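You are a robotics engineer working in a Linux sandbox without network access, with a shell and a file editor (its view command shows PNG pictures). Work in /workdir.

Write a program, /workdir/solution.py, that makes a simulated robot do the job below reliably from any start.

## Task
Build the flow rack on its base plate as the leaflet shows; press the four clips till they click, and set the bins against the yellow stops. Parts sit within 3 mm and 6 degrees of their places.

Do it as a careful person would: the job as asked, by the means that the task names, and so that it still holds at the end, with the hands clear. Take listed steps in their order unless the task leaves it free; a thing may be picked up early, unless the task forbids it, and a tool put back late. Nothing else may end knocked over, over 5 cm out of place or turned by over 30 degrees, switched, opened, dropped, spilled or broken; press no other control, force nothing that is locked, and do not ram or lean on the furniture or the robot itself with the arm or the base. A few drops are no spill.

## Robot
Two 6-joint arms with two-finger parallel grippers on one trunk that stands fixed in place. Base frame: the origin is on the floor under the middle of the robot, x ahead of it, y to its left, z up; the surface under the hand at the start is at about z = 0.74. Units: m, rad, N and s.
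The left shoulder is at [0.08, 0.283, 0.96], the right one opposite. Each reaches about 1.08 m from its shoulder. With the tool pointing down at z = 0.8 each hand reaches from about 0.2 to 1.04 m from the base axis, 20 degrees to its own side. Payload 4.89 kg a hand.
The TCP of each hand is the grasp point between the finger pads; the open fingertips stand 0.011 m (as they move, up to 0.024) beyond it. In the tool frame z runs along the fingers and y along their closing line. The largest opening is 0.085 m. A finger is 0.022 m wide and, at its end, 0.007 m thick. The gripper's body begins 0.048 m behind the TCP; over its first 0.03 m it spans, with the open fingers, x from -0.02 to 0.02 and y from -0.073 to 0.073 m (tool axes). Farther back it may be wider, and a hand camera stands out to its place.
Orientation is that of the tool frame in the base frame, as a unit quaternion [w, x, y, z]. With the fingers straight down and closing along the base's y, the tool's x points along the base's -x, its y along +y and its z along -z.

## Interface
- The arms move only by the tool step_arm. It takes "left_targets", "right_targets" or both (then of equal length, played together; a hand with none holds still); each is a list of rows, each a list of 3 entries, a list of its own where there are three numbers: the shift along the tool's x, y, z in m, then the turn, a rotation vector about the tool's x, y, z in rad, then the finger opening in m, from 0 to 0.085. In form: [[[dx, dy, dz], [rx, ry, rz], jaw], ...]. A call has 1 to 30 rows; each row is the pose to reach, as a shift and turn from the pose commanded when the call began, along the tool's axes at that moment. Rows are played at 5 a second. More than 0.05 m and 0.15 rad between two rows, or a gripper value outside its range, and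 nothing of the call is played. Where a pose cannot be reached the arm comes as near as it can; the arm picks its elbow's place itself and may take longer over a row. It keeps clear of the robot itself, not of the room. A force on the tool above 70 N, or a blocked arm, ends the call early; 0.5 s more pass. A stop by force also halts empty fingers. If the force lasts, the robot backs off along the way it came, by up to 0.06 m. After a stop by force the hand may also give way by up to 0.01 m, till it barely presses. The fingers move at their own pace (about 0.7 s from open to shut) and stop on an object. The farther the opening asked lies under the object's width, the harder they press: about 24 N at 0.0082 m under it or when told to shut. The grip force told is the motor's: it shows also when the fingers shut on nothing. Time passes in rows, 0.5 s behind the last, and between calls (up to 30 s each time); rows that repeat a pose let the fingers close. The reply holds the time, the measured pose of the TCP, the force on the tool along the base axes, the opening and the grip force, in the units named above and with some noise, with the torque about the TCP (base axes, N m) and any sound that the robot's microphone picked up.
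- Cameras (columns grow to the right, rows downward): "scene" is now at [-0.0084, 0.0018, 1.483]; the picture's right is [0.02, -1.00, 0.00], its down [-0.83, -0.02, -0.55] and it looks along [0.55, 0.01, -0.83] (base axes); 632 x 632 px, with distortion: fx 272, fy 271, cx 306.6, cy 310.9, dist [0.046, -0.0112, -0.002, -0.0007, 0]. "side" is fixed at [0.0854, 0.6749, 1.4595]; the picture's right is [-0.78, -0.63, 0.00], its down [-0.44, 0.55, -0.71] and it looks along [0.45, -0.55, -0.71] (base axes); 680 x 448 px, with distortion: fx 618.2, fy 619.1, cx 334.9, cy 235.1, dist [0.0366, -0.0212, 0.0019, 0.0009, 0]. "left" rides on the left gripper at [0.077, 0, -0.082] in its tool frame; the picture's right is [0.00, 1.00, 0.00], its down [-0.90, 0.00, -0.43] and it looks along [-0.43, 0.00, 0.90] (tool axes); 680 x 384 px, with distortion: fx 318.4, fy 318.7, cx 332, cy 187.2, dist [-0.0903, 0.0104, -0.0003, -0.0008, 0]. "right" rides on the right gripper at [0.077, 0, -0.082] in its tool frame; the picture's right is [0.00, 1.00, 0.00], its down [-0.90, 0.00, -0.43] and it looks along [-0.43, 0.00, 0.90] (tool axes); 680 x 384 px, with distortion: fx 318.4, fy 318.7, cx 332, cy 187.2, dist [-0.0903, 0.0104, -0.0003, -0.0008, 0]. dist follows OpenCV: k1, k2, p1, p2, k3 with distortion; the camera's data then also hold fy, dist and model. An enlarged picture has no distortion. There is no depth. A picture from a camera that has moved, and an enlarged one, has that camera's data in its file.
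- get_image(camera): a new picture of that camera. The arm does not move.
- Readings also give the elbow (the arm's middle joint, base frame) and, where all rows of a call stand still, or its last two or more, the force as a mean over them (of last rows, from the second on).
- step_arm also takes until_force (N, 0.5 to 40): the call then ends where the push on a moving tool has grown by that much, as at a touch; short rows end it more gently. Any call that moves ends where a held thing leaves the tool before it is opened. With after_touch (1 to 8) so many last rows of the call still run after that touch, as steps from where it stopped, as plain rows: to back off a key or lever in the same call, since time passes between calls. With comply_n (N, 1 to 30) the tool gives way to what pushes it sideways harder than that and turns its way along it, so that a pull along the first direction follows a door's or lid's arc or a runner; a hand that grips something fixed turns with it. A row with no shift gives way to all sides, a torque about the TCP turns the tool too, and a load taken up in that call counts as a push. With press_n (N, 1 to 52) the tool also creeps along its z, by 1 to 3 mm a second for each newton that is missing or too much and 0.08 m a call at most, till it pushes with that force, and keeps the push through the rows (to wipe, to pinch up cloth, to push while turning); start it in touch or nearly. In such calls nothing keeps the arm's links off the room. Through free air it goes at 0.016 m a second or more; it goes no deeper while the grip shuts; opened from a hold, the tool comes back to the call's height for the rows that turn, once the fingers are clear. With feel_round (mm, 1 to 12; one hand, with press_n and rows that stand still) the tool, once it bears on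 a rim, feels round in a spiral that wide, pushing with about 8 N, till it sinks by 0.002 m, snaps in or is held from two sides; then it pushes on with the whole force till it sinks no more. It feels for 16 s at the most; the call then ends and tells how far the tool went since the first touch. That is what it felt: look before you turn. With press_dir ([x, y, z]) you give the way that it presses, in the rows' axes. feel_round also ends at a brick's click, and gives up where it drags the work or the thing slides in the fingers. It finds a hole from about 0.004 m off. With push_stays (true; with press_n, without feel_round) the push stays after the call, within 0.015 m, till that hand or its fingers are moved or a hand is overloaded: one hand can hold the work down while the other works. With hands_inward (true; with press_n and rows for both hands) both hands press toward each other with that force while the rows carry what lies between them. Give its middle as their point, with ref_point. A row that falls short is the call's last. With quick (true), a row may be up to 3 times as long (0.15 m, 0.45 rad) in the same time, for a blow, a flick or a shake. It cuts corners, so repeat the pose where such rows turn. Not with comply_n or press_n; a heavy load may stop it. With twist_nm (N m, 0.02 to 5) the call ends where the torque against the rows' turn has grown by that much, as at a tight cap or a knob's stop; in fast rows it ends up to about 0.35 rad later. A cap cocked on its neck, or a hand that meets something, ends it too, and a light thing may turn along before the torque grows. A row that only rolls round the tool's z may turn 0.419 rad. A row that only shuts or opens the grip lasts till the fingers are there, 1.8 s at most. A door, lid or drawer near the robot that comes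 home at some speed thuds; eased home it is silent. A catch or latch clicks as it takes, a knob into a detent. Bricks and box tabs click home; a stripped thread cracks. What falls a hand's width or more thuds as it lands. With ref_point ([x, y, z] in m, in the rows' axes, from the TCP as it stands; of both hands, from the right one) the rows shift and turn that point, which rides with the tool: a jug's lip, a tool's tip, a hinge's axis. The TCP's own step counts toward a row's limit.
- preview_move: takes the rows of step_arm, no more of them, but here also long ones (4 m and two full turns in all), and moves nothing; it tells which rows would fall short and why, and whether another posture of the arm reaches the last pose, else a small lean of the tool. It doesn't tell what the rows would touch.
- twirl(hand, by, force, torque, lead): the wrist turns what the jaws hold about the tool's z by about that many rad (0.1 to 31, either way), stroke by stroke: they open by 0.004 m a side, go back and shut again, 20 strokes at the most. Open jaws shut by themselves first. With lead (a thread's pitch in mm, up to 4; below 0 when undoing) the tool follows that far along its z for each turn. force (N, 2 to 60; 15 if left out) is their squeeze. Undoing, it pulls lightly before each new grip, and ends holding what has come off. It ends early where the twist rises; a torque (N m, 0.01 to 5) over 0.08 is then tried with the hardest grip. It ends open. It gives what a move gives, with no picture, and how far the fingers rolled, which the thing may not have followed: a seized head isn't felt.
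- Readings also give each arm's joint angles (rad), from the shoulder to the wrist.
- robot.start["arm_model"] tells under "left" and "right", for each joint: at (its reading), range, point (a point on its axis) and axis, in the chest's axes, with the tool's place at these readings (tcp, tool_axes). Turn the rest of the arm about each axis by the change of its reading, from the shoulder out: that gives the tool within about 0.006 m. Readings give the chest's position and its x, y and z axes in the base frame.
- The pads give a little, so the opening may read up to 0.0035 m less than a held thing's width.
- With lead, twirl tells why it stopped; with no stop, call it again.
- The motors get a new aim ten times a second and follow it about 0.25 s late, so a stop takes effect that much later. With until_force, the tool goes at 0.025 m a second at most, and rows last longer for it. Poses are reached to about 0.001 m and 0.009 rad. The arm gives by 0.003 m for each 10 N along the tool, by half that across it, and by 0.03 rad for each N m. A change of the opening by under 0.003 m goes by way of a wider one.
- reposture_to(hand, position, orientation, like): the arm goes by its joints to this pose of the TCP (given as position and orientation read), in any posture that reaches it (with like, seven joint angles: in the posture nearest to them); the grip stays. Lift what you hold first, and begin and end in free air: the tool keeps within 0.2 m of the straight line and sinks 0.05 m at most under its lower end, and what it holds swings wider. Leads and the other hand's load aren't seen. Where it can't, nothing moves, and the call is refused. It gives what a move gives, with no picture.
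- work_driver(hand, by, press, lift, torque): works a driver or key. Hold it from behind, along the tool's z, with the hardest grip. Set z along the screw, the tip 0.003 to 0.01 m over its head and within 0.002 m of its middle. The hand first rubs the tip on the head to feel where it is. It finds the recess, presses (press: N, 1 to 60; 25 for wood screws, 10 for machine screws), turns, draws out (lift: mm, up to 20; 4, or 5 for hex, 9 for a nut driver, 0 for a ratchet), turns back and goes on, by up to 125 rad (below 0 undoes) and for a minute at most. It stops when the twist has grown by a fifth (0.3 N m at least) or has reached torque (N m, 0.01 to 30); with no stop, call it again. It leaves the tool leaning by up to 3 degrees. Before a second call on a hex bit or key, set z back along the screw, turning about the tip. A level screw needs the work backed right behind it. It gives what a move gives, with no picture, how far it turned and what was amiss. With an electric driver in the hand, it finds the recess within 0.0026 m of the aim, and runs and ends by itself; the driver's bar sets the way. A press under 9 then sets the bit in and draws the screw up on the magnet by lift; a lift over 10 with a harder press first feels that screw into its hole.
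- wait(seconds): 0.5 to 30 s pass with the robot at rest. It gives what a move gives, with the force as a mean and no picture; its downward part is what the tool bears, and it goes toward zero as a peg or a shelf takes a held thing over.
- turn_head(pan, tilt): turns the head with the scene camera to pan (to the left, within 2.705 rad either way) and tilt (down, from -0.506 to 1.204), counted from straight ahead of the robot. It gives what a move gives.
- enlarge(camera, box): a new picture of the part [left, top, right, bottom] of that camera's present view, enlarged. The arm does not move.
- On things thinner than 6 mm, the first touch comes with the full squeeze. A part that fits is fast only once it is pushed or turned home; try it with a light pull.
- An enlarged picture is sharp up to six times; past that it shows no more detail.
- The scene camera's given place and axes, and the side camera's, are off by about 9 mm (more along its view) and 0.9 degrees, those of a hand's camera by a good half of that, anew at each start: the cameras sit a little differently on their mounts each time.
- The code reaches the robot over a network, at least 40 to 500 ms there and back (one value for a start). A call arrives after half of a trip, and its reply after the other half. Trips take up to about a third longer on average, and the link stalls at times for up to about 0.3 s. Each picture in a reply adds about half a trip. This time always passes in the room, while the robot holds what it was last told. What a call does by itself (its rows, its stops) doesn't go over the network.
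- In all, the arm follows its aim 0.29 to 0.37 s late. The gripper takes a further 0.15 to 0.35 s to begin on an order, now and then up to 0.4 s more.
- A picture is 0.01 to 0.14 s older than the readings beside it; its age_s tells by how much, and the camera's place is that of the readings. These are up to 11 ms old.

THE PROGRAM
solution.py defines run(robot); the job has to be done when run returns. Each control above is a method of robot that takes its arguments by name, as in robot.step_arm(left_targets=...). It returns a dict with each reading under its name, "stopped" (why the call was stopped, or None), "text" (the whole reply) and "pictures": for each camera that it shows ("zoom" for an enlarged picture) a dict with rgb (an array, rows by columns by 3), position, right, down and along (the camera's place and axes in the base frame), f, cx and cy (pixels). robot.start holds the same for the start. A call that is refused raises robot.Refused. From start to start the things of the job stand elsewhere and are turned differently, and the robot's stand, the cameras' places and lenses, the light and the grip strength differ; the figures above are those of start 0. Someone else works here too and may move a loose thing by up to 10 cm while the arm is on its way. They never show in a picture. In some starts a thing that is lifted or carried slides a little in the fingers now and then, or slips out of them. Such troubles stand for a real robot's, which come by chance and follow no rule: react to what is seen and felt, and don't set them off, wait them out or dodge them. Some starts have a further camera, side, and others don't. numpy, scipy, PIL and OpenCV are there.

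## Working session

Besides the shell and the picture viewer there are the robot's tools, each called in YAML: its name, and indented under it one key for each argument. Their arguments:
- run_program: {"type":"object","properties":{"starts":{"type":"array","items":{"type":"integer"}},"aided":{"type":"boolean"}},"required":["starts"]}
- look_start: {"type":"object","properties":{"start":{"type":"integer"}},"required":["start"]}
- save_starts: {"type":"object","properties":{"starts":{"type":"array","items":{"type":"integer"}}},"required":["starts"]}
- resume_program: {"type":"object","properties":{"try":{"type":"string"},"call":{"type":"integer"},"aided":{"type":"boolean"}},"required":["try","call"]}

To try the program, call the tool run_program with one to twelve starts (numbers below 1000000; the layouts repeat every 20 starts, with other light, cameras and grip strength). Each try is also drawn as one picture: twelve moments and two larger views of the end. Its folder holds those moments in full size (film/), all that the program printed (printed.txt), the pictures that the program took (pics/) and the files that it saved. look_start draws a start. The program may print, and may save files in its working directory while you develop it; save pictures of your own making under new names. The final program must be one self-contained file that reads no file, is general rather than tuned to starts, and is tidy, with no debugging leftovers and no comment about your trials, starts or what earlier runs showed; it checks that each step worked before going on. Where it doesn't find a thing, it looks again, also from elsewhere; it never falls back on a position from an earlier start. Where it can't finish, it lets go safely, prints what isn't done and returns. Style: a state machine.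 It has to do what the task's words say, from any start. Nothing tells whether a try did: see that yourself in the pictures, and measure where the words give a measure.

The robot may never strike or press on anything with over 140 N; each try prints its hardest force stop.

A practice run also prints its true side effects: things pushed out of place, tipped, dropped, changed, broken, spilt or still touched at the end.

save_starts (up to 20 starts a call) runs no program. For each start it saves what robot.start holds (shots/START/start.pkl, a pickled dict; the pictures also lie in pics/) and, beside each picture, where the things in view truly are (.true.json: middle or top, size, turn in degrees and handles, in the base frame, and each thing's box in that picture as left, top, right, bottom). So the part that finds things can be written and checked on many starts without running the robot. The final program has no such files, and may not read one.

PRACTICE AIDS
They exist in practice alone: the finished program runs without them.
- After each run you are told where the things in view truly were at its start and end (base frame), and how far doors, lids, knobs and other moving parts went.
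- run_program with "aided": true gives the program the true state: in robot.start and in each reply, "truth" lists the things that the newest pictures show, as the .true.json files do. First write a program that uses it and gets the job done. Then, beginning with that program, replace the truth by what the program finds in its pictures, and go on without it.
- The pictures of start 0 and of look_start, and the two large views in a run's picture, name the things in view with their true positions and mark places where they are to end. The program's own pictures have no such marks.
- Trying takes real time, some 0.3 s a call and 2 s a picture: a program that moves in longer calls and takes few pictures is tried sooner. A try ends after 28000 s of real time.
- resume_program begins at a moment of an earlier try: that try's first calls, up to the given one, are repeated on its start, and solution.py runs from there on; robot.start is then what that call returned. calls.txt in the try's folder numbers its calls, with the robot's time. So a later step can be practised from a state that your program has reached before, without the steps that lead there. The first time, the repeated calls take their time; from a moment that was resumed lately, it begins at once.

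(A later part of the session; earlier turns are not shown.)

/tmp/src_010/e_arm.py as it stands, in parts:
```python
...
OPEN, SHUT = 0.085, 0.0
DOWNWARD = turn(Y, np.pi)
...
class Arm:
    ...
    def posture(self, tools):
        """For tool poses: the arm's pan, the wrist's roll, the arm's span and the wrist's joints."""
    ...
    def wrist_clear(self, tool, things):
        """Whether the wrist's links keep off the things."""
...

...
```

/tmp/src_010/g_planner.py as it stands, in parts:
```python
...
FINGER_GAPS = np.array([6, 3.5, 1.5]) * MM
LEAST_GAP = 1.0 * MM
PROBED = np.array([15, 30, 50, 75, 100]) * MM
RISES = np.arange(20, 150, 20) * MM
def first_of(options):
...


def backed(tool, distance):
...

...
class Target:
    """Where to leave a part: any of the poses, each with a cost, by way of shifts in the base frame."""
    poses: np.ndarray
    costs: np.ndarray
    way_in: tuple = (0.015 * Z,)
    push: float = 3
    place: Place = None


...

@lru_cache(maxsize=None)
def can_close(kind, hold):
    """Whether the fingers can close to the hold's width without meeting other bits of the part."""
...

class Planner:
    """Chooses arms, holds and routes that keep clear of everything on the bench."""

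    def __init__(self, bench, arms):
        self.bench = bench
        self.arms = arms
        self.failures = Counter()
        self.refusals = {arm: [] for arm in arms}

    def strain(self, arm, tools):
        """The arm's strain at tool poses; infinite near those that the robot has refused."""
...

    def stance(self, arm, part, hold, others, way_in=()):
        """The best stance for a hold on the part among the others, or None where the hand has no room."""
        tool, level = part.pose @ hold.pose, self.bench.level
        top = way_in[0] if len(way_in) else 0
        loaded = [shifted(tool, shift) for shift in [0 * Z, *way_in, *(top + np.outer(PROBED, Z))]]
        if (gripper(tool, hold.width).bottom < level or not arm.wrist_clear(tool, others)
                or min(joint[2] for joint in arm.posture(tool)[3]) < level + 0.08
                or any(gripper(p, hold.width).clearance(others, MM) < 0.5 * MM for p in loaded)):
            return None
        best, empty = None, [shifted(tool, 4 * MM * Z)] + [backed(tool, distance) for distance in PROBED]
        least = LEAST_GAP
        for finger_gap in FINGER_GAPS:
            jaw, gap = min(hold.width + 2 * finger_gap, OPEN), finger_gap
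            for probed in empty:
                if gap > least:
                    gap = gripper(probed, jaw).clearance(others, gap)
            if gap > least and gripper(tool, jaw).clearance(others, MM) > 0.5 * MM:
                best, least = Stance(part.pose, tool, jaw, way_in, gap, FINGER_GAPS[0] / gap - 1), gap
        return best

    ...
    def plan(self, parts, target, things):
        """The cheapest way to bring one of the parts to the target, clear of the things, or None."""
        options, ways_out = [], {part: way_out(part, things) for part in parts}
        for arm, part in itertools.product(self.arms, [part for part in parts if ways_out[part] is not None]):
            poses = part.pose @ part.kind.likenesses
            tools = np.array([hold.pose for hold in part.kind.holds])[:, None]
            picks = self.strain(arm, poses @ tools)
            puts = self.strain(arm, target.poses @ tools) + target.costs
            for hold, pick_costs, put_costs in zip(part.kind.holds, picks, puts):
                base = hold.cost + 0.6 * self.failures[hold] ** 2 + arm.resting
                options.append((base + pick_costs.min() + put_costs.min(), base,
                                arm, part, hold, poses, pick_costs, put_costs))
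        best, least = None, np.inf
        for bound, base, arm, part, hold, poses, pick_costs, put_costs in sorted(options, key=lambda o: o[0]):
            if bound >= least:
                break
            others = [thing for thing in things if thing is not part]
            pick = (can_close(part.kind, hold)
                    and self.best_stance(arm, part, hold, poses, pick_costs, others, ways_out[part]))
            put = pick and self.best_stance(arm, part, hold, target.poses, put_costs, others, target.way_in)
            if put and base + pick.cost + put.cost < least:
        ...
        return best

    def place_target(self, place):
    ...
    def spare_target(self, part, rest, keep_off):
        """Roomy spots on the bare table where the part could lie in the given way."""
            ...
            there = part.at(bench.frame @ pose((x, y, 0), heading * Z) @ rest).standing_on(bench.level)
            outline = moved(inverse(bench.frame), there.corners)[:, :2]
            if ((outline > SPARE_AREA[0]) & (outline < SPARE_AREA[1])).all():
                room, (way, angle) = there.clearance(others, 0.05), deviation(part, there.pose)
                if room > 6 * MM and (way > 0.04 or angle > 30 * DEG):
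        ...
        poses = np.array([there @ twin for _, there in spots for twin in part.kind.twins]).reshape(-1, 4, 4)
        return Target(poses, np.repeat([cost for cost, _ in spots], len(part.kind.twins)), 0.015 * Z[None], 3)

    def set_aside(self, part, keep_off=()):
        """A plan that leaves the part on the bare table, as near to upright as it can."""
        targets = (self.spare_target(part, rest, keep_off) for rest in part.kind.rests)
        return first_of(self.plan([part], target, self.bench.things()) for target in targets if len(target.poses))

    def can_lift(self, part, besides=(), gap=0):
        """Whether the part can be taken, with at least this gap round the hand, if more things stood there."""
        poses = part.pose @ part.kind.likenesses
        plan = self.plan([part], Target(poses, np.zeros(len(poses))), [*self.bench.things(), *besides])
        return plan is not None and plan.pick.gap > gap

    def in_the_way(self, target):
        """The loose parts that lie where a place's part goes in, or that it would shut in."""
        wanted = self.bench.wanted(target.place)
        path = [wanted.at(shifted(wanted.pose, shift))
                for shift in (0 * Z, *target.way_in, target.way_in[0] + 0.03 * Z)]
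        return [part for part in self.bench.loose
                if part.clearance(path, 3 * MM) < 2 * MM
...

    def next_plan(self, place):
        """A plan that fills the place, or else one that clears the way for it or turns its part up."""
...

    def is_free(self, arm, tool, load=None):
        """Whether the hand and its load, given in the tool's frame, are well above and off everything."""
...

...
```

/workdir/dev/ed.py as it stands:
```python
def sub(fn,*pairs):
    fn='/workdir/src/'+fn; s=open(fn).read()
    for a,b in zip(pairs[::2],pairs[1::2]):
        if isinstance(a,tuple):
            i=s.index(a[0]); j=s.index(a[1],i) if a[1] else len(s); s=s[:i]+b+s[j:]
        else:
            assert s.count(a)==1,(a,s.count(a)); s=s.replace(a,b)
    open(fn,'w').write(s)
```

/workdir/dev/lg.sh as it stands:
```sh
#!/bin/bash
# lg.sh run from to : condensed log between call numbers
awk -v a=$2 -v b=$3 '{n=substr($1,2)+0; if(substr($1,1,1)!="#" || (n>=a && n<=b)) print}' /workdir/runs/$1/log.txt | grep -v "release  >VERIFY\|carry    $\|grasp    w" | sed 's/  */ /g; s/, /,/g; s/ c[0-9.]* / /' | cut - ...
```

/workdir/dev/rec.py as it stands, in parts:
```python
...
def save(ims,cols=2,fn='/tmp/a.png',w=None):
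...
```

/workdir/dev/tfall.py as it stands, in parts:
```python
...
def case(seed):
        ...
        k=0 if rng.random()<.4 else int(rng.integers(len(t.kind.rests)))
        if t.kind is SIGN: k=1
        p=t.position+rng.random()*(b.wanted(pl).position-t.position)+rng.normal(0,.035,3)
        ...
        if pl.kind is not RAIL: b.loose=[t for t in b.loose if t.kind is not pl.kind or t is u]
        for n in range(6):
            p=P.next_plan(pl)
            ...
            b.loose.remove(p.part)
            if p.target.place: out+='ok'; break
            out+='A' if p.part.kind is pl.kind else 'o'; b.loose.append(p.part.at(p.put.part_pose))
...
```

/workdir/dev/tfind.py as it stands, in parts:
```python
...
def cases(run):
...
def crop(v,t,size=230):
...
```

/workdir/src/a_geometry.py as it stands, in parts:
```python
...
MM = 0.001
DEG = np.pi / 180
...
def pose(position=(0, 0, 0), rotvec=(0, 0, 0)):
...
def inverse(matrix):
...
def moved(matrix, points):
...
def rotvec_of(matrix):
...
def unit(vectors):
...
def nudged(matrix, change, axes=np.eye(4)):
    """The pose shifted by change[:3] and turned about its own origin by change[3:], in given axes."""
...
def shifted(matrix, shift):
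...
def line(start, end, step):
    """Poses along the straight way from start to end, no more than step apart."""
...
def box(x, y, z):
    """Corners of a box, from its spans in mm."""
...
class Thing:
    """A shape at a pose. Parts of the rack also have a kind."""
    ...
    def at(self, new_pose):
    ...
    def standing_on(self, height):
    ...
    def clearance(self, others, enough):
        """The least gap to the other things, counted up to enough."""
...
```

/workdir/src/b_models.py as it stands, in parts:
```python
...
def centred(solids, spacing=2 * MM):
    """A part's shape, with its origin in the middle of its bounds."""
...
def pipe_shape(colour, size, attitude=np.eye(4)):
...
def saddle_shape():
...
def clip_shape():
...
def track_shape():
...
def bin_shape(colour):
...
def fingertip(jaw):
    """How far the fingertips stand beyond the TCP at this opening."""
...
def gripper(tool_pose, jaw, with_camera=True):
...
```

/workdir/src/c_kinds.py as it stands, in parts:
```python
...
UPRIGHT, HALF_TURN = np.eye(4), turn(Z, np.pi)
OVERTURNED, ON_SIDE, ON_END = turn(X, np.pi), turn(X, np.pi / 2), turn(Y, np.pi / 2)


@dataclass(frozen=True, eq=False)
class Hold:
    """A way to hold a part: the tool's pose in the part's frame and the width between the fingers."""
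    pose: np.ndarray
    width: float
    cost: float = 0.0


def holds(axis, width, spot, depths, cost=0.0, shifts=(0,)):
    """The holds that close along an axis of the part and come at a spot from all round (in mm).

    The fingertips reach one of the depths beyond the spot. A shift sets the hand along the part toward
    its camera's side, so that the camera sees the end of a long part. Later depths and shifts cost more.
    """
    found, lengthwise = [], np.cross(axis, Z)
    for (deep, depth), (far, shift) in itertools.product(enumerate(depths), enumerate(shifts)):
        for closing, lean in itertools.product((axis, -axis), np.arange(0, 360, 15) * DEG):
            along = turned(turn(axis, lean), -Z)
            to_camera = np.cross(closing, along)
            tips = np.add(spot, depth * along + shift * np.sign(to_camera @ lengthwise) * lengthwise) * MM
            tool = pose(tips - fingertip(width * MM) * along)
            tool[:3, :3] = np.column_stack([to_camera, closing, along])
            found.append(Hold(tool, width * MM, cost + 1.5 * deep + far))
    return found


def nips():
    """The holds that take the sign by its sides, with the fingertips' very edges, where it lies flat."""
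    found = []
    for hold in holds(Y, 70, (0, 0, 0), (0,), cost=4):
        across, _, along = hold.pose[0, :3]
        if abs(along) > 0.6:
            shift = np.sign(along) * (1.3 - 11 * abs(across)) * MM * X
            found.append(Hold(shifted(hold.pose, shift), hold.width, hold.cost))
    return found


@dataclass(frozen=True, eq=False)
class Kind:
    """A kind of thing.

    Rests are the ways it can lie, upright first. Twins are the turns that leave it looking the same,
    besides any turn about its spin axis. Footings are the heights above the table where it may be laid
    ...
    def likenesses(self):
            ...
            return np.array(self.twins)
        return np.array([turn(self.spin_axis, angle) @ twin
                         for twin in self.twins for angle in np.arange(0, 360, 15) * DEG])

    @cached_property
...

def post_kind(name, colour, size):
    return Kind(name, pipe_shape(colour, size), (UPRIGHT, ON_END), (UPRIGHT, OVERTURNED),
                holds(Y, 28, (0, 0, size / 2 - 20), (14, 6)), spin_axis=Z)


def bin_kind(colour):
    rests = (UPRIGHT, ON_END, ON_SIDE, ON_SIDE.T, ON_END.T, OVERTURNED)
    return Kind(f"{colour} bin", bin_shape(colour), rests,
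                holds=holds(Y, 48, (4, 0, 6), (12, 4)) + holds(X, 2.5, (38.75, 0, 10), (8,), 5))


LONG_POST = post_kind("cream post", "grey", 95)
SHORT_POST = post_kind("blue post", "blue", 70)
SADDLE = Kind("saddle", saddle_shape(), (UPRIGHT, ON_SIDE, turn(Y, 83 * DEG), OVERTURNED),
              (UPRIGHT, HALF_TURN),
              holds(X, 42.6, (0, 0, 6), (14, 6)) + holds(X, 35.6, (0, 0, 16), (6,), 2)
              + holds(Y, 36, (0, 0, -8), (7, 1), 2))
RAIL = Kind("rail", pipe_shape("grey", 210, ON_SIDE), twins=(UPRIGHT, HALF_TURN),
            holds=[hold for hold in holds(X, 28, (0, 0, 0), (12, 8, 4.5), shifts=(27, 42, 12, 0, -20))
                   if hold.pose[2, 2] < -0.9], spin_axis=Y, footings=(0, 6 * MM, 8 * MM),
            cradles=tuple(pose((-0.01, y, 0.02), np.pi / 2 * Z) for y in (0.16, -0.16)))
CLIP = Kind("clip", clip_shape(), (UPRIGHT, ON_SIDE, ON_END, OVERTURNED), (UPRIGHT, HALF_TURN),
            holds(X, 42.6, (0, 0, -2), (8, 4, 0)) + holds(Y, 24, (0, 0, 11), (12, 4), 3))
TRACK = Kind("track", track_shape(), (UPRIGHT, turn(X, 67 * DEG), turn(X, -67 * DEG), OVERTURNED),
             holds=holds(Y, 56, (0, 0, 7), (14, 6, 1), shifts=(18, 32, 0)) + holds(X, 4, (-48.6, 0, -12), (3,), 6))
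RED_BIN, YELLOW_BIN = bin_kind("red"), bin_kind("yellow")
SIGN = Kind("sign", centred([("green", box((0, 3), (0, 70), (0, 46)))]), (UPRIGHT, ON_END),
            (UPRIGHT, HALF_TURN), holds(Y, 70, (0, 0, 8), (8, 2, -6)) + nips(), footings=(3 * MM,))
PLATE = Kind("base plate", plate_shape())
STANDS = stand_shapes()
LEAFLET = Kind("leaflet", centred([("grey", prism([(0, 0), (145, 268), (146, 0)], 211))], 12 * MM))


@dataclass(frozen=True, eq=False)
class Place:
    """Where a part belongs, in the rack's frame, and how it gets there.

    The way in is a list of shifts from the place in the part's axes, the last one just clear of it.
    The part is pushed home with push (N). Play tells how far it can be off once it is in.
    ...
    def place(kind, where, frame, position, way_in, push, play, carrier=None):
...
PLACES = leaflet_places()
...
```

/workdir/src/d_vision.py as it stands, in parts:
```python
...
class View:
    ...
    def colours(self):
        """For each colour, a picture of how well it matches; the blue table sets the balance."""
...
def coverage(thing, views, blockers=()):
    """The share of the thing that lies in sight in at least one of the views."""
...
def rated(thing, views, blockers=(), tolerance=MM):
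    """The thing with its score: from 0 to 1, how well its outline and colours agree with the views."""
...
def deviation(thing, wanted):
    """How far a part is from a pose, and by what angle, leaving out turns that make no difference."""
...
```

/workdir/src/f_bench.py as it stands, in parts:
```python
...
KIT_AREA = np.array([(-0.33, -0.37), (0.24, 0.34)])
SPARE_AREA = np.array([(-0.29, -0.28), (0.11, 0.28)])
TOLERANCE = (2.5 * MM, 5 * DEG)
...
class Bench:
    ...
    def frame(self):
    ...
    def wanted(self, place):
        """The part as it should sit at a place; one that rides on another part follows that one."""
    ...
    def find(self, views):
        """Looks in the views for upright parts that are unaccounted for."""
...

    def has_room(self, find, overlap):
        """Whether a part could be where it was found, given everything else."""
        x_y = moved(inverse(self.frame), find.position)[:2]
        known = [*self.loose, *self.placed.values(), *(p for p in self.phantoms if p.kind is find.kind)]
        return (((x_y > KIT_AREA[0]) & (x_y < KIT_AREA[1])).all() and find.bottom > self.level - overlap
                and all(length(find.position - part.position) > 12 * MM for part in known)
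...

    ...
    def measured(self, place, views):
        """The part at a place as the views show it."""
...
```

View /tmp/a.png

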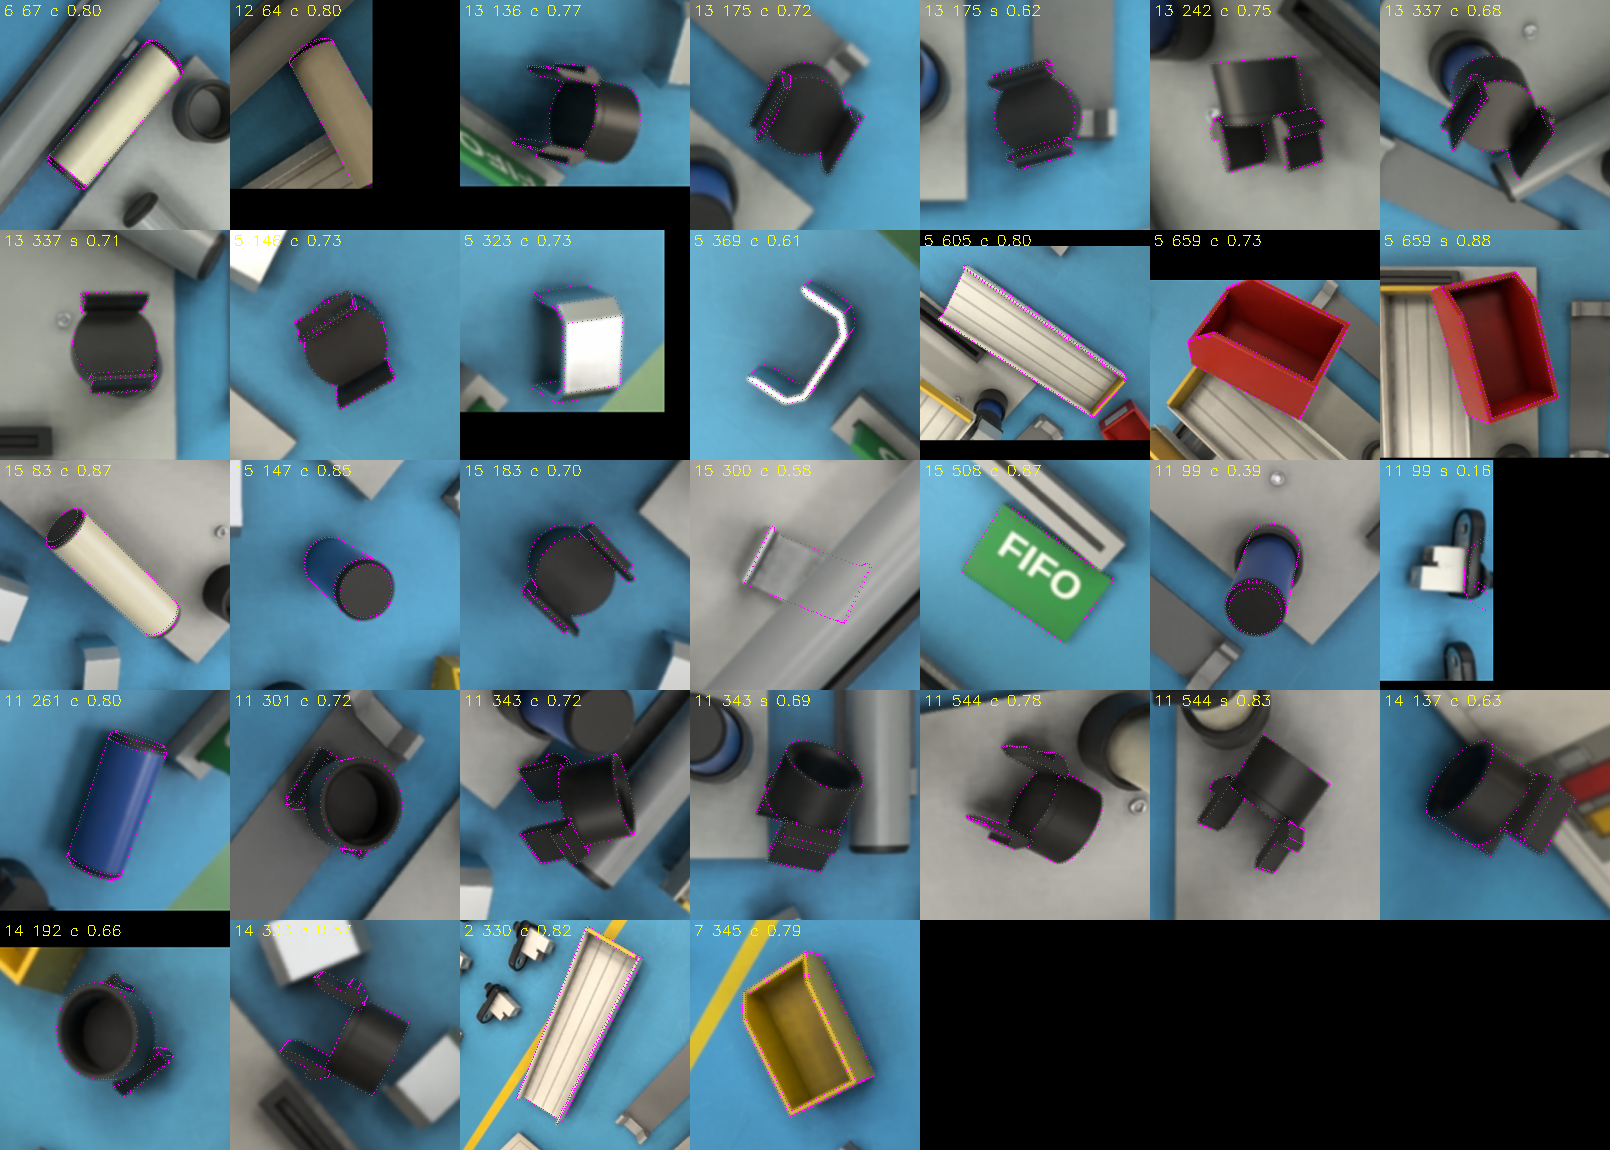

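```bash
cd /workdir/dev; python3 - <<'E'
from ed import sub
sub('c_kinds.py',
('@dataclass(frozen=True, eq=False)\nclass Hold','@dataclass(frozen=True, eq=False)\nclass Kind'),
'''@dataclass(frozen=True, eq=False)
class Hold:
    """A way to hold a part: the tool's pose in the part's frame and the width between the fingers.

    One that costs MAKESHIFT or more serves only to shift or turn the part on the table.
    """
    pose: np.ndarray
    width: float
    cost: float = 0.0


def holds(axis, width, spot, depths, cost=0.0, shifts=(0,)):
    """The holds that close along an axis of the part and come at a spot from all round (in mm).

    The fingertips reach one of the depths beyond the spot. A shift sets the hand along the part toward
    its camera's side, so that the camera sees the end of a long part. Later depths and shifts cost more.
    """
    found, lengthwise = [], np.cross(axis, Z)
    for (deep, depth), (far, shift) in itertools.product(enumerate(depths), enumerate(shifts)):
        for closing, lean in itertools.product((axis, -axis), FULL_CIRCLE):
            along = turned(turn(axis, lean), -Z if lengthwise.any() else X)
            to_camera = np.cross(closing, along)
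            tips = np.add(spot, depth * along + shift * np.sign(to_camera @ lengthwise) * lengthwise) * MM
            tool = pose(tips - fingertip(width * MM) * along)
            tool[:3, :3] = np.column_stack([to_camera, closing, along])
            found.append(Hold(tool, width * MM, cost + 1.5 * deep + far))
    return found


def makeshifts(*pinches):
    """Makeshift holds, from the axis, the width and the spot of each pinch."""
    return [hold for pinch in pinches for hold in holds(*pinch, (5,), MAKESHIFT)]


def nips(axis, width, spot, cost):
    """The holds that take the sign with the fingertips' very edges where it lies flat."""
    found = []
    for hold in holds(axis, width, spot, (0,), cost):
        across, _, along = hold.pose[0, :3]
        if abs(along) > 0.6:
            shift = np.sign(along) * (0.8 - 11 * abs(across)) * MM * X
            found.append(replace(hold, pose=shifted(hold.pose, shift)))
    return found


''',
'''OVERTURNED, ON_SIDE, ON_END = turn(X, np.pi), turn(X, np.pi / 2), turn(Y, np.pi / 2)
''','''OVERTURNED, ON_SIDE, ON_END = turn(X, np.pi), turn(X, np.pi / 2), turn(Y, np.pi / 2)
FULL_CIRCLE = np.arange(0, 360, 15) * DEG
MAKESHIFT = 8
''',
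'''        return np.array([turn(self.spin_axis, angle) @ twin
                         for twin in self.twins for angle in np.arange(0, 360, 15) * DEG])
''','''        return np.array([turn(self.spin_axis, angle) @ twin for twin in self.twins for angle in FULL_CIRCLE])
''',
'Rests are the ways it can lie, upright first.','Rests are the ways it can lie, the best first.',
('def post_kind','PLATE = Kind'),
'''def post_kind(name, colour, size):
    return Kind(name, pipe_shape(colour, size), (UPRIGHT, ON_END), (UPRIGHT, OVERTURNED),
                holds(Y, 28, (0, 0, size / 2 - 20), (14, 6))
                + makeshifts((Y, 28, (0, 0, 0)), (Y, 28, (0, 0, size / 2 - 6))), spin_axis=Z)


def bin_kind(colour):
    return Kind(f"{colour} bin", bin_shape(colour), (UPRIGHT, ON_END, ON_SIDE, ON_SIDE.T, ON_END.T, OVERTURNED),
                holds=holds(Y, 48, (4, 0, 6), (12, 4)) + holds(X, 2.5, (38.75, 0, 10), (8,), 5)
                + makeshifts(*((axis, width, (8, y, z)) for y in (-22.75, 22.75)
                               for axis, width, z in ((Y, 2.5, 10), (Z, 42, 0)))))


LONG_POST = post_kind("cream post", "grey", 95)
SHORT_POST = post_kind("blue post", "blue", 70)
SADDLE = Kind("saddle", saddle_shape(), (UPRIGHT, turn(Y, 83 * DEG), ON_SIDE, OVERTURNED), (UPRIGHT, HALF_TURN),
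              holds(X, 42.6, (0, 0, 6), (14, 6)) + holds(X, 35.6, (0, 0, 16), (6,), 2)
              + holds(Y, 36, (0, 0, -8), (7, 1), 2)
              + makeshifts((unit(X + Y), 36, (0, 0, -14)), (unit(X - Y), 36, (0, 0, -14)),
                           (X, 3.5, (16, 0, 15)), (Z, 44, (14, 0, 0)), (Y, 26, (16, 0, 12))))
RAIL = Kind("rail", pipe_shape("grey", 210, ON_SIDE), twins=(UPRIGHT, HALF_TURN),
            holds=[hold for hold in holds(X, 28, (0, 0, 0), (12, 8, 4.5), shifts=(27, 42, 12, 0, -20))
                   + makeshifts((X, 28, (0, 70, 0))) if hold.pose[2, 2] < -0.8],
            spin_axis=Y, footings=(0, 6 * MM, 8 * MM),
            cradles=tuple(pose((-0.01, y, 0.02), np.pi / 2 * Z) for y in (0.16, -0.16)))
CLIP = Kind("clip", clip_shape(), (UPRIGHT, ON_SIDE, ON_END, OVERTURNED), (UPRIGHT, HALF_TURN),
            holds(X, 42.6, (0, 0, -2), (8, 4, 0)) + holds(Y, 24, (0, 0, 11), (12, 4), 3)
            + makeshifts((unit(7 * X + 4 * Y), 48.9, (0, 0, -2)), (unit(7 * X - 4 * Y), 48.9, (0, 0, -2)),
                         (X, 2.2, (20.2, 0, -4)), (Y, 24, (17, 0, 2)), (Z, 2.2, (0, 0, 11.4))))
TRACK = Kind("track", track_shape(), (UPRIGHT, turn(X, 67 * DEG), turn(X, -67 * DEG), OVERTURNED),
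             holds=holds(Y, 56, (0, 0, 7), (14, 6, 1), shifts=(18, 32, 0))
             + makeshifts((X, 4, (-48.6, 0, -12)), (X, 4, (-93, 0, 14)), (Y, 56, (65, 0, 7)), (Y, 56, (-65, 0, 7)),
                          (Y, 3, (0, 26.5, 10)), (Y, 3, (0, -26.5, 10))))
RED_BIN, YELLOW_BIN = bin_kind("red"), bin_kind("yellow")
SIGN = Kind("sign", centred([("green", box((0, 3), (0, 70), (0, 46)))]), (ON_END,), (UPRIGHT, HALF_TURN),
            holds(Y, 70, (0, 0, 8), (8, 2)) + nips(Y, 70, (0, 0, 8), 4) + nips(Z, 46, (0, 0, 0), MAKESHIFT),
            footings=(3 * MM,))
''')
sub('g_planner.py',
('@lru_cache(maxsize=None)\ndef can_close','class Planner'),
'''@dataclass
class Shove:
    """A stroke of the shut fingers, from one tool pose to another, that pushes a part to a goal."""
    arm: Arm
    part: Thing
    start: np.ndarray
    end: np.ndarray
    goal: Thing


@lru_cache(maxsize=None)
def can_close(kind, hold):
    """Whether the fingers can close to the hold's width without meeting other bits of the part."""
    return gripper(hold.pose, hold.width + 2 * MM).clearance([Thing(kind.shape, UPRIGHT)], MM) > 0.5 * MM


def leeway(part, things):
    """A test of whether a shift leaves the part out of the things, or no deeper in them than it is."""
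    limits = [(thing, part.clearance([thing], 0.5 * MM) - 0.5 * MM) for thing in things if thing is not part]

    def allows(shift):
        there = part.at(shifted(part.pose, shift))
        return all(there.clearance([thing], 0) >= least for thing, least in limits)

    return allows


def way_out(part, things):
    """The shifts that free a part so that it can go straight up, the last first; None if none do."""
    def is_open(way):
        top, lift = way or (0 * Z, 0 * Z)
        return all(map(allows, [*np.linspace(lift, top, 6), *(top + np.outer(RISES, Z))]))

    allows = leeway(part, things)
    sideways = [(lift * Z + turned(turn(Z, heading), distance * X), lift * Z)
                for distance in (0.01, 0.03, 0.06, 0.09) for lift in (0.03, 0.008) for heading in FULL_CIRCLE[::2]]
    return next(filter(is_open, [(), *sideways]), None)


''',
'''    def stance(self, arm, part, hold, others, way_in=()):
        """The best stance for a hold on the part among the others, or None where the hand has no room."""
        tool, level = part.pose @ hold.pose, self.bench.level
''','''    def has_elbow_room(self, arm, tool, things):
        """Whether the wrist's links keep off the table and the things."""
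        lowest = min(joint[2] for joint in arm.posture(tool)[3])
        return lowest > self.bench.level + 0.08 and arm.wrist_clear(tool, things)

    def stance(self, arm, part, hold, others, way_in=()):
        """The best stance for a hold on the part among the others, or None where the hand has no room."""
        tool = part.pose @ hold.pose
''',
'''        if (gripper(tool, hold.width).bottom < level or not arm.wrist_clear(tool, others)
                or min(joint[2] for joint in arm.posture(tool)[3]) < level + 0.08
''','''        if (gripper(tool, hold.width).bottom < self.bench.level or not self.has_elbow_room(arm, tool, others)
''',
'''                options.append((base + pick_costs.min() + put_costs.min(), base,
                                arm, part, hold, poses, pick_costs, put_costs))
''','''                if hold.cost < MAKESHIFT or not target.place:
                    options.append((base + pick_costs.min() + put_costs.min(), base,
                                    arm, part, hold, poses, pick_costs, put_costs))
''',
('    def next_plan','    def is_free'),
'''    def stroke(self, part, way, distance):
        """The best shove that takes the part so far along a direction, or None where the hand has no room."""
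        others, ahead = self.bench.things(without=part), turn(Z, np.arctan2(way[1], way[0]))
        leans = np.arange(-60, 61, 20) * DEG
        tools = np.array([shifted(ahead @ pose(rotvec=(x, y, 0)) @ turn(Z, roll) @ DOWNWARD, part.position)
                          for x, y, roll in itertools.product(leans[1:-1], leans, FULL_CIRCLE[::6])])
        tools = backed(tools, fingertip(SHUT))
        height = part.top - part.bottom
        options = [(cost + 200 * rise, arm, tool, rise) for arm in self.arms
                   for cost, tool in zip(self.strain(arm, tools), tools) if np.isfinite(cost)
                   for rise in {min(0.25 * height, 4 * MM), min(0.4 * height, 12 * MM)}]
        for _, arm, tool, rise in sorted(options, key=lambda option: option[0]):
            hand = gripper(tool, SHUT).standing_on(max(part.bottom, self.bench.level) + rise)
            behind = (hand.at(shifted(hand.pose, -back * way)) for back in np.arange(0.015, 0.3, 0.005))
            start = first_of(hand for hand in behind if hand.clearance([part], 0.01) > 3 * MM).pose
            end = shifted(start, (distance + 5 * MM) * way)
            passed = [*line(start, end, 0.02), *(backed(p, back) for p in (start, end) for back in (0, *PROBED))]
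            if (all(gripper(p, SHUT).clearance(others, 2 * MM) > min(0.5 * rise, 1.5 * MM) for p in passed)
                    and all(np.isfinite(self.strain(arm, p)) and self.has_elbow_room(arm, p, others)
                            for p in (start, end))):
                return Shove(arm, part, start, end, part.at(shifted(part.pose, distance * way)))
        return None

    def shove(self, part):
        """A shove that takes a hemmed-in part to where it has more room, or None."""
        def room(shift):
            return part.at(shifted(part.pose, shift)).clearance(others, 0.04)

        others, goals = self.bench.things(without=part), []
        allows = leeway(part.at(shifted(part.pose, 2 * MM * Z)), others)
        for way in (turned(turn(Z, heading), X) for heading in FULL_CIRCLE):
            distances = itertools.takewhile(lambda distance: allows(distance * way), np.arange(0.01, 0.1, 0.01))
            rooms = [(sum(room(distance * way + rise * Z) for rise in (0.02, 0.06, 0.1)) - 0.1 * distance, distance)
                     for distance in distances
                     if distance > 0.015 and self.bench.within(SPARE_AREA, part.position + distance * way)]
            goals += [(*max(rooms), way)] if rooms else []
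        goals.sort(key=lambda goal: -goal[0])
        return first_of(self.stroke(part, way, distance) for _, distance, way in goals)

    def free(self, part, keep_off=()):
        """A plan that takes the part to a roomy spot, or else shoves it, or else takes a neighbour away."""
        neighbours = [other for other in self.bench.loose if other is not part and part.clearance([other], 0.03) < 0.02]
        return (self.set_aside(part, keep_off) or self.shove(part)
                or first_of(self.set_aside(other) for other in sorted(neighbours, key=lambda other: -other.top)))

    def next_plan(self, place):
        """A plan that fills the place, or else one that clears the way for it or frees its part."""
        bench, target, things = self.bench, self.place_target(place), self.bench.things()
        parts = [part for part in bench.loose if part.kind is place.kind]
        blocking = sorted(self.in_the_way(target), key=lambda part: -part.top)
        if len(blocking) == 1 and blocking[0] in parts and (plan := self.plan(blocking, target, things)):
            return plan
        if plan := first_of(self.set_aside(part) for part in blocking) or self.plan(parts, target, things):
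            return plan
        if plan := self.plan(parts, target, [thing for thing in things if thing not in bench.loose]):
            hands = [gripper(backed(plan.put.tool, distance), plan.put.jaw) for distance in (0, *PROBED)]
            hindering = [part for part in bench.loose if part.clearance(hands, FINGER_GAPS[0]) < LEAST_GAP]
            return first_of(self.free(part, hands) for part in hindering + parts)
        return first_of(self.free(part) for part in parts)

''',
'''            outline = moved(inverse(bench.frame), there.corners)[:, :2]
            if ((outline > SPARE_AREA[0]) & (outline < SPARE_AREA[1])).all():
''','''            if bench.within(SPARE_AREA, there.corners):
''',
'''        targets = (self.spare_target(part, rest, keep_off) for rest in part.kind.rests)
''','''        rests = part.kind.rests if self.can_lift(part) else ()
        targets = (self.spare_target(part, rest, keep_off) for rest in rests)
''',
'''        poses = part.pose @ part.kind.likenesses
        plan = self.plan([part], Target(poses, np.zeros(len(poses))), [*self.bench.things(), *besides])
''','''        aloft = shifted(part.pose, 0.2 * Z) @ part.kind.likenesses
        plan = self.plan([part], Target(aloft, np.zeros(len(aloft))), [*self.bench.things(), *besides])
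''')
sub('f_bench.py',
'''    def has_room(self, find, overlap):
        """Whether a part could be where it was found, given everything else."""
        x_y = moved(inverse(self.frame), find.position)[:2]
''','''    def within(self, area, points):
        x_y = moved(inverse(self.frame), points)[..., :2]
        return ((x_y > area[0]) & (x_y < area[1])).all()

    def has_room(self, find, overlap):
        """Whether a part could be where it was found, given everything else."""
''',
'''(((x_y > KIT_AREA[0]) & (x_y < KIT_AREA[1])).all() and find''','''(self.within(KIT_AREA, find.position) and find''')
E
python3 - <<'E'
s=open('tfall.py').read()
s=s.replace("            if p.target.place:","            if isinstance(p,Shove): out+='S'; b.loose.append(p.goal.at(nudged(p.goal.pose,np.r_[0,0,0,0,0,np.random.default_rng(n).normal(0,.3)*(p.goal.shape.radius<.05)]))); continue\n            if p.target.place:").replace('range(6)','range(7)')
open('tfall.py','w').write(s)
E
export OMP_NUM_THREADS=1 OPENBLAS_NUM_THREADS=1; (timeout 570 python3 tfall.py 0 6 21 23 27 37 38 39 41 45 50 57 68 73 95 97 99 > /tmp/f1.txt 2>&1 &); timeout 570 python3 tfall.py 107 109 122 128 148 151 159 165 169 170 183 186 197; cat /tmp/f1.txt
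```

```text
107 2 track (left) rest 1 [-13. 223.] AAok 3
109 11 clip (back right) rest 1 [-52. -20.] SSSSSSS 130
0 17 track (left) rest 3 [-12. 210.] AAAAAAA 21
6 8 clip (back right) rest 0 [-48.  16.] SAok 14
21 6 red bin (left) rest 2 [-176.  157.] Aok 3
23 0 track (right) rest 1 [ 122. -295.] Aok 1
27 0 track (right) rest 0 [ 34. -22.] SSSSSSS 88Traceback (most recent call last):
  File "/workdir/dev/tfall.py", line 32, in <module>
    c=case(seed)
  File "/workdir/dev/tfall.py", line 24, in case
    u=t.at(pose(p,rng.random()*7*Z)@t.kind.rests[k]); x,y,_=moved(inverse(F),p)
                                    ~~~~~~~~~~~~^^^
IndexError: tuple index out of range
```

```bash
cd /workdir/dev; sed -i 's/if t.kind is SIGN: k=1/if t.kind is SIGN: k=0/' tfall.py; pkill -f tfall.py; cat > /tmp/t.py <<'E'
import sys; sys.path.insert(0,'/workdir/dev')
from tfall import *
i,pl,k,b,P,u=case(109); b.loose=[t for t in b.loose if t.kind is not CLIP]
rests=[CLIP.rests[int(a)] for a in sys.argv[1:]]
t0=time.time()
for x in (100,60,30,0,-30,-60,-85):
    row=[]
    for rest in rests:
      for y in (0,40,85):
        s=''
        for h in (0,45,90,135):
            t=u.at(b.frame@pose((x*MM+(.02 if x==100 else 0),y*MM,0),h*DEG*Z)@rest).standing_on(.748 if x<90 else .74)
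            if t.clearance(b.things(),.001)<-.0002: s+=' '; continue
            b.loose.append(t); s+='#' if P.can_lift(t) else '.'; b.loose.remove(t)
        row.append(s)
      row.append('|')
    print(f'{x:4}',' '.join(row),flush=True)
print(time.time()-t0)
E
export OMP_NUM_THREADS=1 OPENBLAS_NUM_THREADS=1; (timeout 570 python3 /tmp/t.py 0 1 > /tmp/f1.txt 2>&1 &); timeout 570 python3 /tmp/t.py 2 3; cat /tmp/f1.txt
```

```text
 100 ##.# ##.# #### | #### #### #### |
  60 .... ....      | #.#. #...      |
  30 #... #... . .  | #### #.##   #  |
   0 #..# #... #### | #### ###. #.## |
 -30 #... #... # .  | #.#. #.#.   .  |
 -60 .... ....      | .... ....      |
 -85 # .  # .       |   #    #       |
52.60931324958801
 100 #### #### #### | .### .### .### |
  60 #... #...      | .... ....      |
  30 #### #.##   #  | #.#. #.#.   #  |
   0 #### ###. #.## | ..#. ..#. #.#. |
 -30 #.#. #...   .  | #... #...   .  |
```

```bash
cd /workdir/dev; cat > /tmp/t.py <<'E'
import sys; sys.path.insert(0,'/workdir/dev')
from tfall import *
i,pl,k,b,P,u=case(109); b.loose=[t for t in b.loose if t.kind is not CLIP or t is u]
others=b.things(without=u); way=b.frame[:3,0]
for tilt in (30,40,50,60):
  for roll in (0,90,180,270):
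    tool=backed(shifted(pose(rotvec=rotvec_of(b.frame))@turn(Y,-tilt*DEG)@turn(Z,roll*DEG)@DOWNWARD,u.position),fingertip(0))
    hand=gripper(tool,0).standing_on(u.bottom+.009); out=[]
    for d in (-.035,-.02,0,.02):
        h=hand.at(shifted(hand.pose,d*way)); o=min(others,key=lambda t:h.clearance([t],.01))
        out.append(f"{o.kind.name[:5] if o.kind else 'stand'}{h.clearance([o],.01)*1e3:.0f}")
    print(tilt,roll,out,[(round(float(P.strain(a,hand.pose)),1),P.has_elbow_room(a,hand.pose,others)) for a in P.arms])
E
python3 /tmp/t.py | sed 's/np.//g'
```

```text
30 0 ['base -0', 'saddl8', 'rail-8', 'rail-13'] [(3.4, True), (3.1, True)]
30 90 ['rail-1', 'rail-12', 'rail-9', 'rail-13'] [(2.9, True), (2.6, True)]
30 180 ['base 0', 'saddl8', 'rail-8', 'rail-12'] [(2.6, True), (2.9, True)]
30 270 ['rail-1', 'rail-12', 'rail-9', 'rail-13'] [(2.1, True), (2.4, True)]
40 0 ['base -0', 'base 8', 'rail2', 'rail-13'] [(4.4, True), (4.0, True)]
40 90 ['base -1', 'rail-3', 'rail-12', 'rail-13'] [(3.5, True), (3.2, True)]
40 180 ['base 1', 'base 8', 'saddl2', 'rail-13'] [(3.2, True), (3.5, True)]
40 270 ['base -1', 'rail-3', 'rail-12', 'rail-13'] [(2.7, True), (3.1, True)]
50 0 ['sign-1', 'sign6', 'saddl9', 'rail-1'] [(5.3, True), (4.9, True)]
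50 90 ['base -2', 'base 3', 'rail-10', 'rail-12'] [(4.2, True), (3.9, True)]
50 180 ['base 0', 'base 7', 'saddl9', 'rail-1'] [(3.9, True), (4.2, True)]
50 270 ['base -2', 'base 3', 'rail-10', 'rail-12'] [(3.4, True), (3.7, True)]
60 0 ['sign-1', 'stand1', 'base 10', 'rail-0'] [(6.2, True), (5.8, True)]
60 90 ['base 2', 'base 6', 'rail1', 'rail-12'] [(4.9, True), (4.5, False_)]
60 180 ['base -0', 'base 6', 'base 9', 'saddl6'] [(4.5, True), (4.9, False_)]
60 270 ['base 2', 'base 6', 'rail1', 'rail-12'] [(4.1, True), (4.4, False_)]
```

```bash
cd /workdir/dev; python3 - <<'E'
from ed import sub
sub('g_planner.py',
'''    costs: np.ndarray
    way_in''','''    costs: np.ndarray = 0.0
    way_in''',
'base + pick_costs.min() + put_costs.min(), base,','base + pick_costs.min() + put_costs.min(initial=np.inf), base,',
'''        return Target(poses, np.repeat([cost for cost, _ in spots], len(part.kind.twins)), 0.015 * Z[None], 3)''',
'''        return Target(poses, np.repeat([cost for cost, _ in spots], len(part.kind.twins)))''',
'Target(aloft, np.zeros(len(aloft)))','Target(aloft)',
('    def set_aside','    def can_lift'),
'''    def set_aside(self, part, keep_off=()):
        """A plan that leaves the part on the bare table in the best of its rests that can be had, or None.

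        Short of upright, it prefers a spot from which the part can be taken on to a better rest.
        """
        bench, others = self.bench, self.bench.things(without=part)
        onward = [bench.wanted(place) for place in PLACES if place.kind is part.kind and place not in bench.placed]
        for rest in part.kind.rests if self.can_lift(part) else ():
            targets = [self.spare_target(part, rest, keep_off)]
            if way_back := self.plan(onward, targets[0], others):
                onward.append(part.at(way_back.put.part_pose))
                targets.insert(rest is UPRIGHT, Target(onward[-1].pose @ part.kind.likenesses))
            if plan := first_of(self.plan([part], target, others) for target in targets):
                return plan
        return None

''',
('    def stroke','    def free'),
'''    def shoves(self, part, way, distances):
        """The shoves along a direction, by as many of the distances as the hand has room for."""
        def has_room(tool):
            return (gripper(tool, SHUT).clearance(others, 2 * MM) > min(0.5 * rise, MM)
                    and self.has_elbow_room(arm, tool, others))

        others, ahead, best = self.bench.things(without=part), turn(Z, np.arctan2(way[1], way[0])), []
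        leans, height = np.arange(-60, 61, 20) * DEG, part.top - part.bottom
        tools = np.array([shifted(ahead @ pose(rotvec=(x, y, 0)) @ turn(Z, roll) @ DOWNWARD, part.position)
                          for x, y, roll in itertools.product(leans[1:-1], leans, FULL_CIRCLE[::6])])
        tools = backed(tools, fingertip(SHUT))
        options = [(cost + 200 * rise, arm, tool, rise) for arm in self.arms
                   for cost, tool in zip(self.strain(arm, tools), tools) if np.isfinite(cost)
                   for rise in (min(0.25 * height, 4 * MM), min(0.5 * height, 13 * MM))]
        for _, arm, tool, rise in sorted(options, key=lambda option: option[0]):
            if len(best) == len(distances):
                break
            tool = gripper(tool, SHUT).standing_on(max(part.bottom, self.bench.level) + rise).pose
            behind = (shifted(tool, -back * way) for back in itertools.count(0.02, 0.005))
            start = next(tool for tool in behind if part.clearance([gripper(tool, SHUT)], 4 * MM) > 3 * MM)
            ends = [shifted(start, (distance + 5 * MM) * way) for distance in distances]
            if (has_room(ends[len(best)]) and np.isfinite(self.strain(arm, start))
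                    and all(has_room(backed(start, back)) for back in (0, *PROBED))):
                found = [Shove(arm, part, start, end, part.at(shifted(part.pose, distance * way)))
                         for end, distance in zip(itertools.takewhile(has_room, ends), distances)]
                best = max(best, found, key=len)
        return best

    def shove(self, part):
        """A shove that takes a hemmed-in part to where it can be lifted or at least has more room, or None."""
        def room(shove):
            return sum(part.at(shifted(shove.goal.pose, rise * Z)).clearance(others, 0.04) for rise in RISES[::2])

        bench, others, shoves = self.bench, self.bench.things(without=part), []
        allows = leeway(part.at(shifted(part.pose, 2 * MM * Z)), others)
        for way in (turned(bench.frame @ turn(Z, heading), X) for heading in FULL_CIRCLE[::2]):
            distances = itertools.takewhile(lambda distance: allows(distance * way), np.arange(0.015, 0.12, 0.015))
            shoves += [shove for shove in self.shoves(part, way, list(distances))
                       if bench.within(SPARE_AREA, shove.goal.position)]
        shoves.sort(key=room, reverse=True)
        return first_of(shove for shove in shoves if self.can_lift(shove.goal)) or first_of(shoves)

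''')
sub('f_bench.py','SPARE_AREA = np.array([(-0.29, -0.28), (0.11, 0.28)])','SPARE_AREA = np.array([(-0.29, -0.28), (0.14, 0.28)])')
E
export OMP_NUM_THREADS=1 OPENBLAS_NUM_THREADS=1; (timeout 570 python3 tfall.py 0 6 38 39 41 45 50 57 68 73 95 99 27 37 97 > /tmp/f1.txt 2>&1 &); timeout 570 python3 tfall.py 109 122 151 159 165 169 170 183 186 197 128 148; cat /tmp/f1.txt
```

```text
109 11 clip (back right) rest 1 [-52. -20.] SAok 32
122 17 sign (front slot) rest 0 [-186.   26.] Aok 1
151 14 clip (back left) rest 0 [-10. -34.] Aok 5
0 17 track (left) rest 3 [-12. 210.] AAAAAAA 37
6 8 clip (back right) rest 0 [-48.  16.] SAok 26
38 4 clip (back left) rest 0 [12. 71.] Sok 18
39 19 clip (back right) rest 0 [-14. -59.] Aok 6
41 13 sign (front slot) rest 0 [-188.  -29.] Aok 1
45 18 clip (front left) rest 2 [-95.  64.] SAok 10
50 15 red bin (left) rest 4 [-24.  -4.] NONE 62
57 1 track (right) rest 3 [37. 33.] SSSSSSS 192
68 9 clip (back left) rest 1 [34. 57.] SAok 19
73 16 clip (back left) rest 0 [-74.  43.] SSAok 44
95 8 clip (back right) rest 1 [-45.  34.] Aok 6
99 19 clip (back right) rest 0 [57.  3.] Aok 5
```

```bash
cd /workdir/dev; pkill -f tfall.py; cat > /tmp/t.py <<'E'
import sys; sys.path.insert(0,'/workdir/dev')
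from tfall import *
import cProfile,pstats
i,pl,k,b,P,u=case(0); b.loose=[u]; u.pose[:2,3]=moved(b.frame,np.array([-.18,.1,0]))[:2]; u=b.loose[0]=u.at(u.pose)
for r in (1,2):
  side=u.at(TRACK.rests[r]).standing_on(.74)
  for h in TRACK.holds:
    t1,t2=[np.degrees(np.arccos(-(p.pose@h.pose)[2,2])) for p in (u,side)]
    if max(t1,t2)<66: print(r,h.width,(h.pose[:3,3]*1e3).round(),round(t1),round(t2),can_close(TRACK,h),[round(gripper(p.pose@h.pose,h.width).bottom*1e3-740) for p in (u,side)])
i,pl,k,b,P,u=case(159)
pr=cProfile.Profile(); pr.enable(); p=P.next_plan(pl); pr.disable(); print(type(p))
pstats.Stats(pr).sort_stats('cumtime').print_stats(14)
E
timeout 500 python3 /tmp/t.py | cut -c1-150
```

```text
1 0.004 [-49.  17. -22.] 60 53 False [19, 9]
1 0.004 [-49.  17. -22.] 60 53 False [7, 9]
1 0.004 [-93.  17.   4.] 60 53 False [-7, 20]
1 0.004 [-93.  17.   4.] 60 53 False [-19, 20]
2 0.004 [-49. -17. -22.] 60 53 False [7, 9]
2 0.004 [-49. -17. -22.] 60 53 False [19, 9]
2 0.004 [-93. -17.   4.] 60 53 False [-19, 20]
2 0.004 [-93. -17.   4.] 60 53 False [-7, 20]
<class 'lib.Shove'>
         6110047 function calls (6099215 primitive calls) in 73.070 seconds

   Ordered by: cumulative time
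   List reduced from 202 to 14 due to restriction <14>

   ncalls  tottime  percall  cumtime  percall filename:lineno(function)
        1    0.000    0.000   73.070   73.070 /workdir/src/g_planner.py:278(next_plan)
   3716/8    0.005    0.000   73.050    9.131 {built-in method builtins.next}
      4/2    0.000    0.000   71.274   35.637 /workdir/src/g_planner.py:14(first_of)
        2    0.000    0.000   71.274   35.637 /workdir/src/g_planner.py:291(<genexpr>)
        1    0.000    0.000   71.274   71.274 /workdir/src/g_planner.py:272(free)
   200289    6.700    0.000   71.190    0.000 /workdir/src/a_geometry.py:246(clearance)
        1    0.001    0.001   70.983   70.983 /workdir/src/g_planner.py:258(shove)
       12    0.108    0.009   68.198    5.683 /workdir/src/g_planner.py:230(shoves)
     7396    0.110    0.000   59.473    0.008 /workdir/src/g_planner.py:249(<genexpr>)
    77089   16.150    0.000   52.668    0.001 /workdir/src/a_geometry.py:149(distance)
    77089   31.174    0.000   31.174    0.000 {method 'reduceat' of 'numpy.ufunc' objects}
   456429   11.572    0.000   11.572    0.000 {method 'reduce' of 'numpy.ufunc' objects}
     3781    0.012    0.000    8.217    0.002 /workdir/src/g_planner.py:232(has_room)
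   218148    0.109    0.000    5.933    0.000 {method 'min' of 'numpy.ndarray' objects}
```

```bash
cd /workdir/dev; cat > /tmp/t.py <<'E'
import sys; sys.path.insert(0,'/workdir/dev')
from tfind import *
ims=[]
for n,kind,B,V,W,T in cases('010_start11'):
    if n!=99: continue
    pl=PLACES[2]; p=B.measured(pl,V[:2]); print(p.score,coverage(p,V[:2]),deviation(p,B.frame@pl.pose))
    for v in V[:2]:
        ims.append(crop(v,p,400)); w=__import__('copy').copy(v); w.rgb=np.dstack([v.colours[c] for c in ('black','grey','blue')])*255; ims.append(crop(w,p,400))
        print(rated(p,[v],B.things()).score)
save(ims,4)
E
python3 /tmp/t.py; ./lg.sh 010_start11 95 175 120
```

```text
0.11624940163484926 1.0 (np.float64(4.55024942678501e-05), np.float64(0.0))
0.053215831607964455
0.25027726681032264
#98 211+2 recover 
#99 213+22 search >SURVEY lack [('blue post',1)] 
#112 234+39 survey >SURVEY lack [('blue post',1)] rai0.93 sig0.86 rai0.85 sad0.83 sad0.82 cli0.77 cli0.76 sad0.75 red0.7
#134 274+46 survey lack [('blue post',1)] rai0.93 sig0.86 rai0.85 sad0.83 sad0.82 cli0.77 cli0.76 sad0.75 red0.74 cli0.7
#157 320+0 choose blue post (front left) right blue post at [941.1,13.9,775.3] -> blue post (front left) h0.0 w28 tilt 3
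#159 320+12 approach s0.68->0.82 [-0.3,-0.1,0.0]
#168 348+0 align inhand [0.6,0.1,-0.9] [-0.0,-0.3,-0.7] s0.79
#169 348+2 seat >!!Halted: the hand touched something on its way off [0.2,-1.5,53.1] [0.1,0.2,0.2] F[-0.2,0.5,3.2] click
#170 350+0 recover >CARRY 
#172 356+0 align inhand [0.8,0.2,-0.9] [-0.0,-0.1,-0.3] s0.82
#173 356+5 seat off [0.1,-0.3,0.1] [0.1,-0.0,-0.0] F[0.1,0.0,0.9] click False
#175 361+4 release >SEARCH 
```

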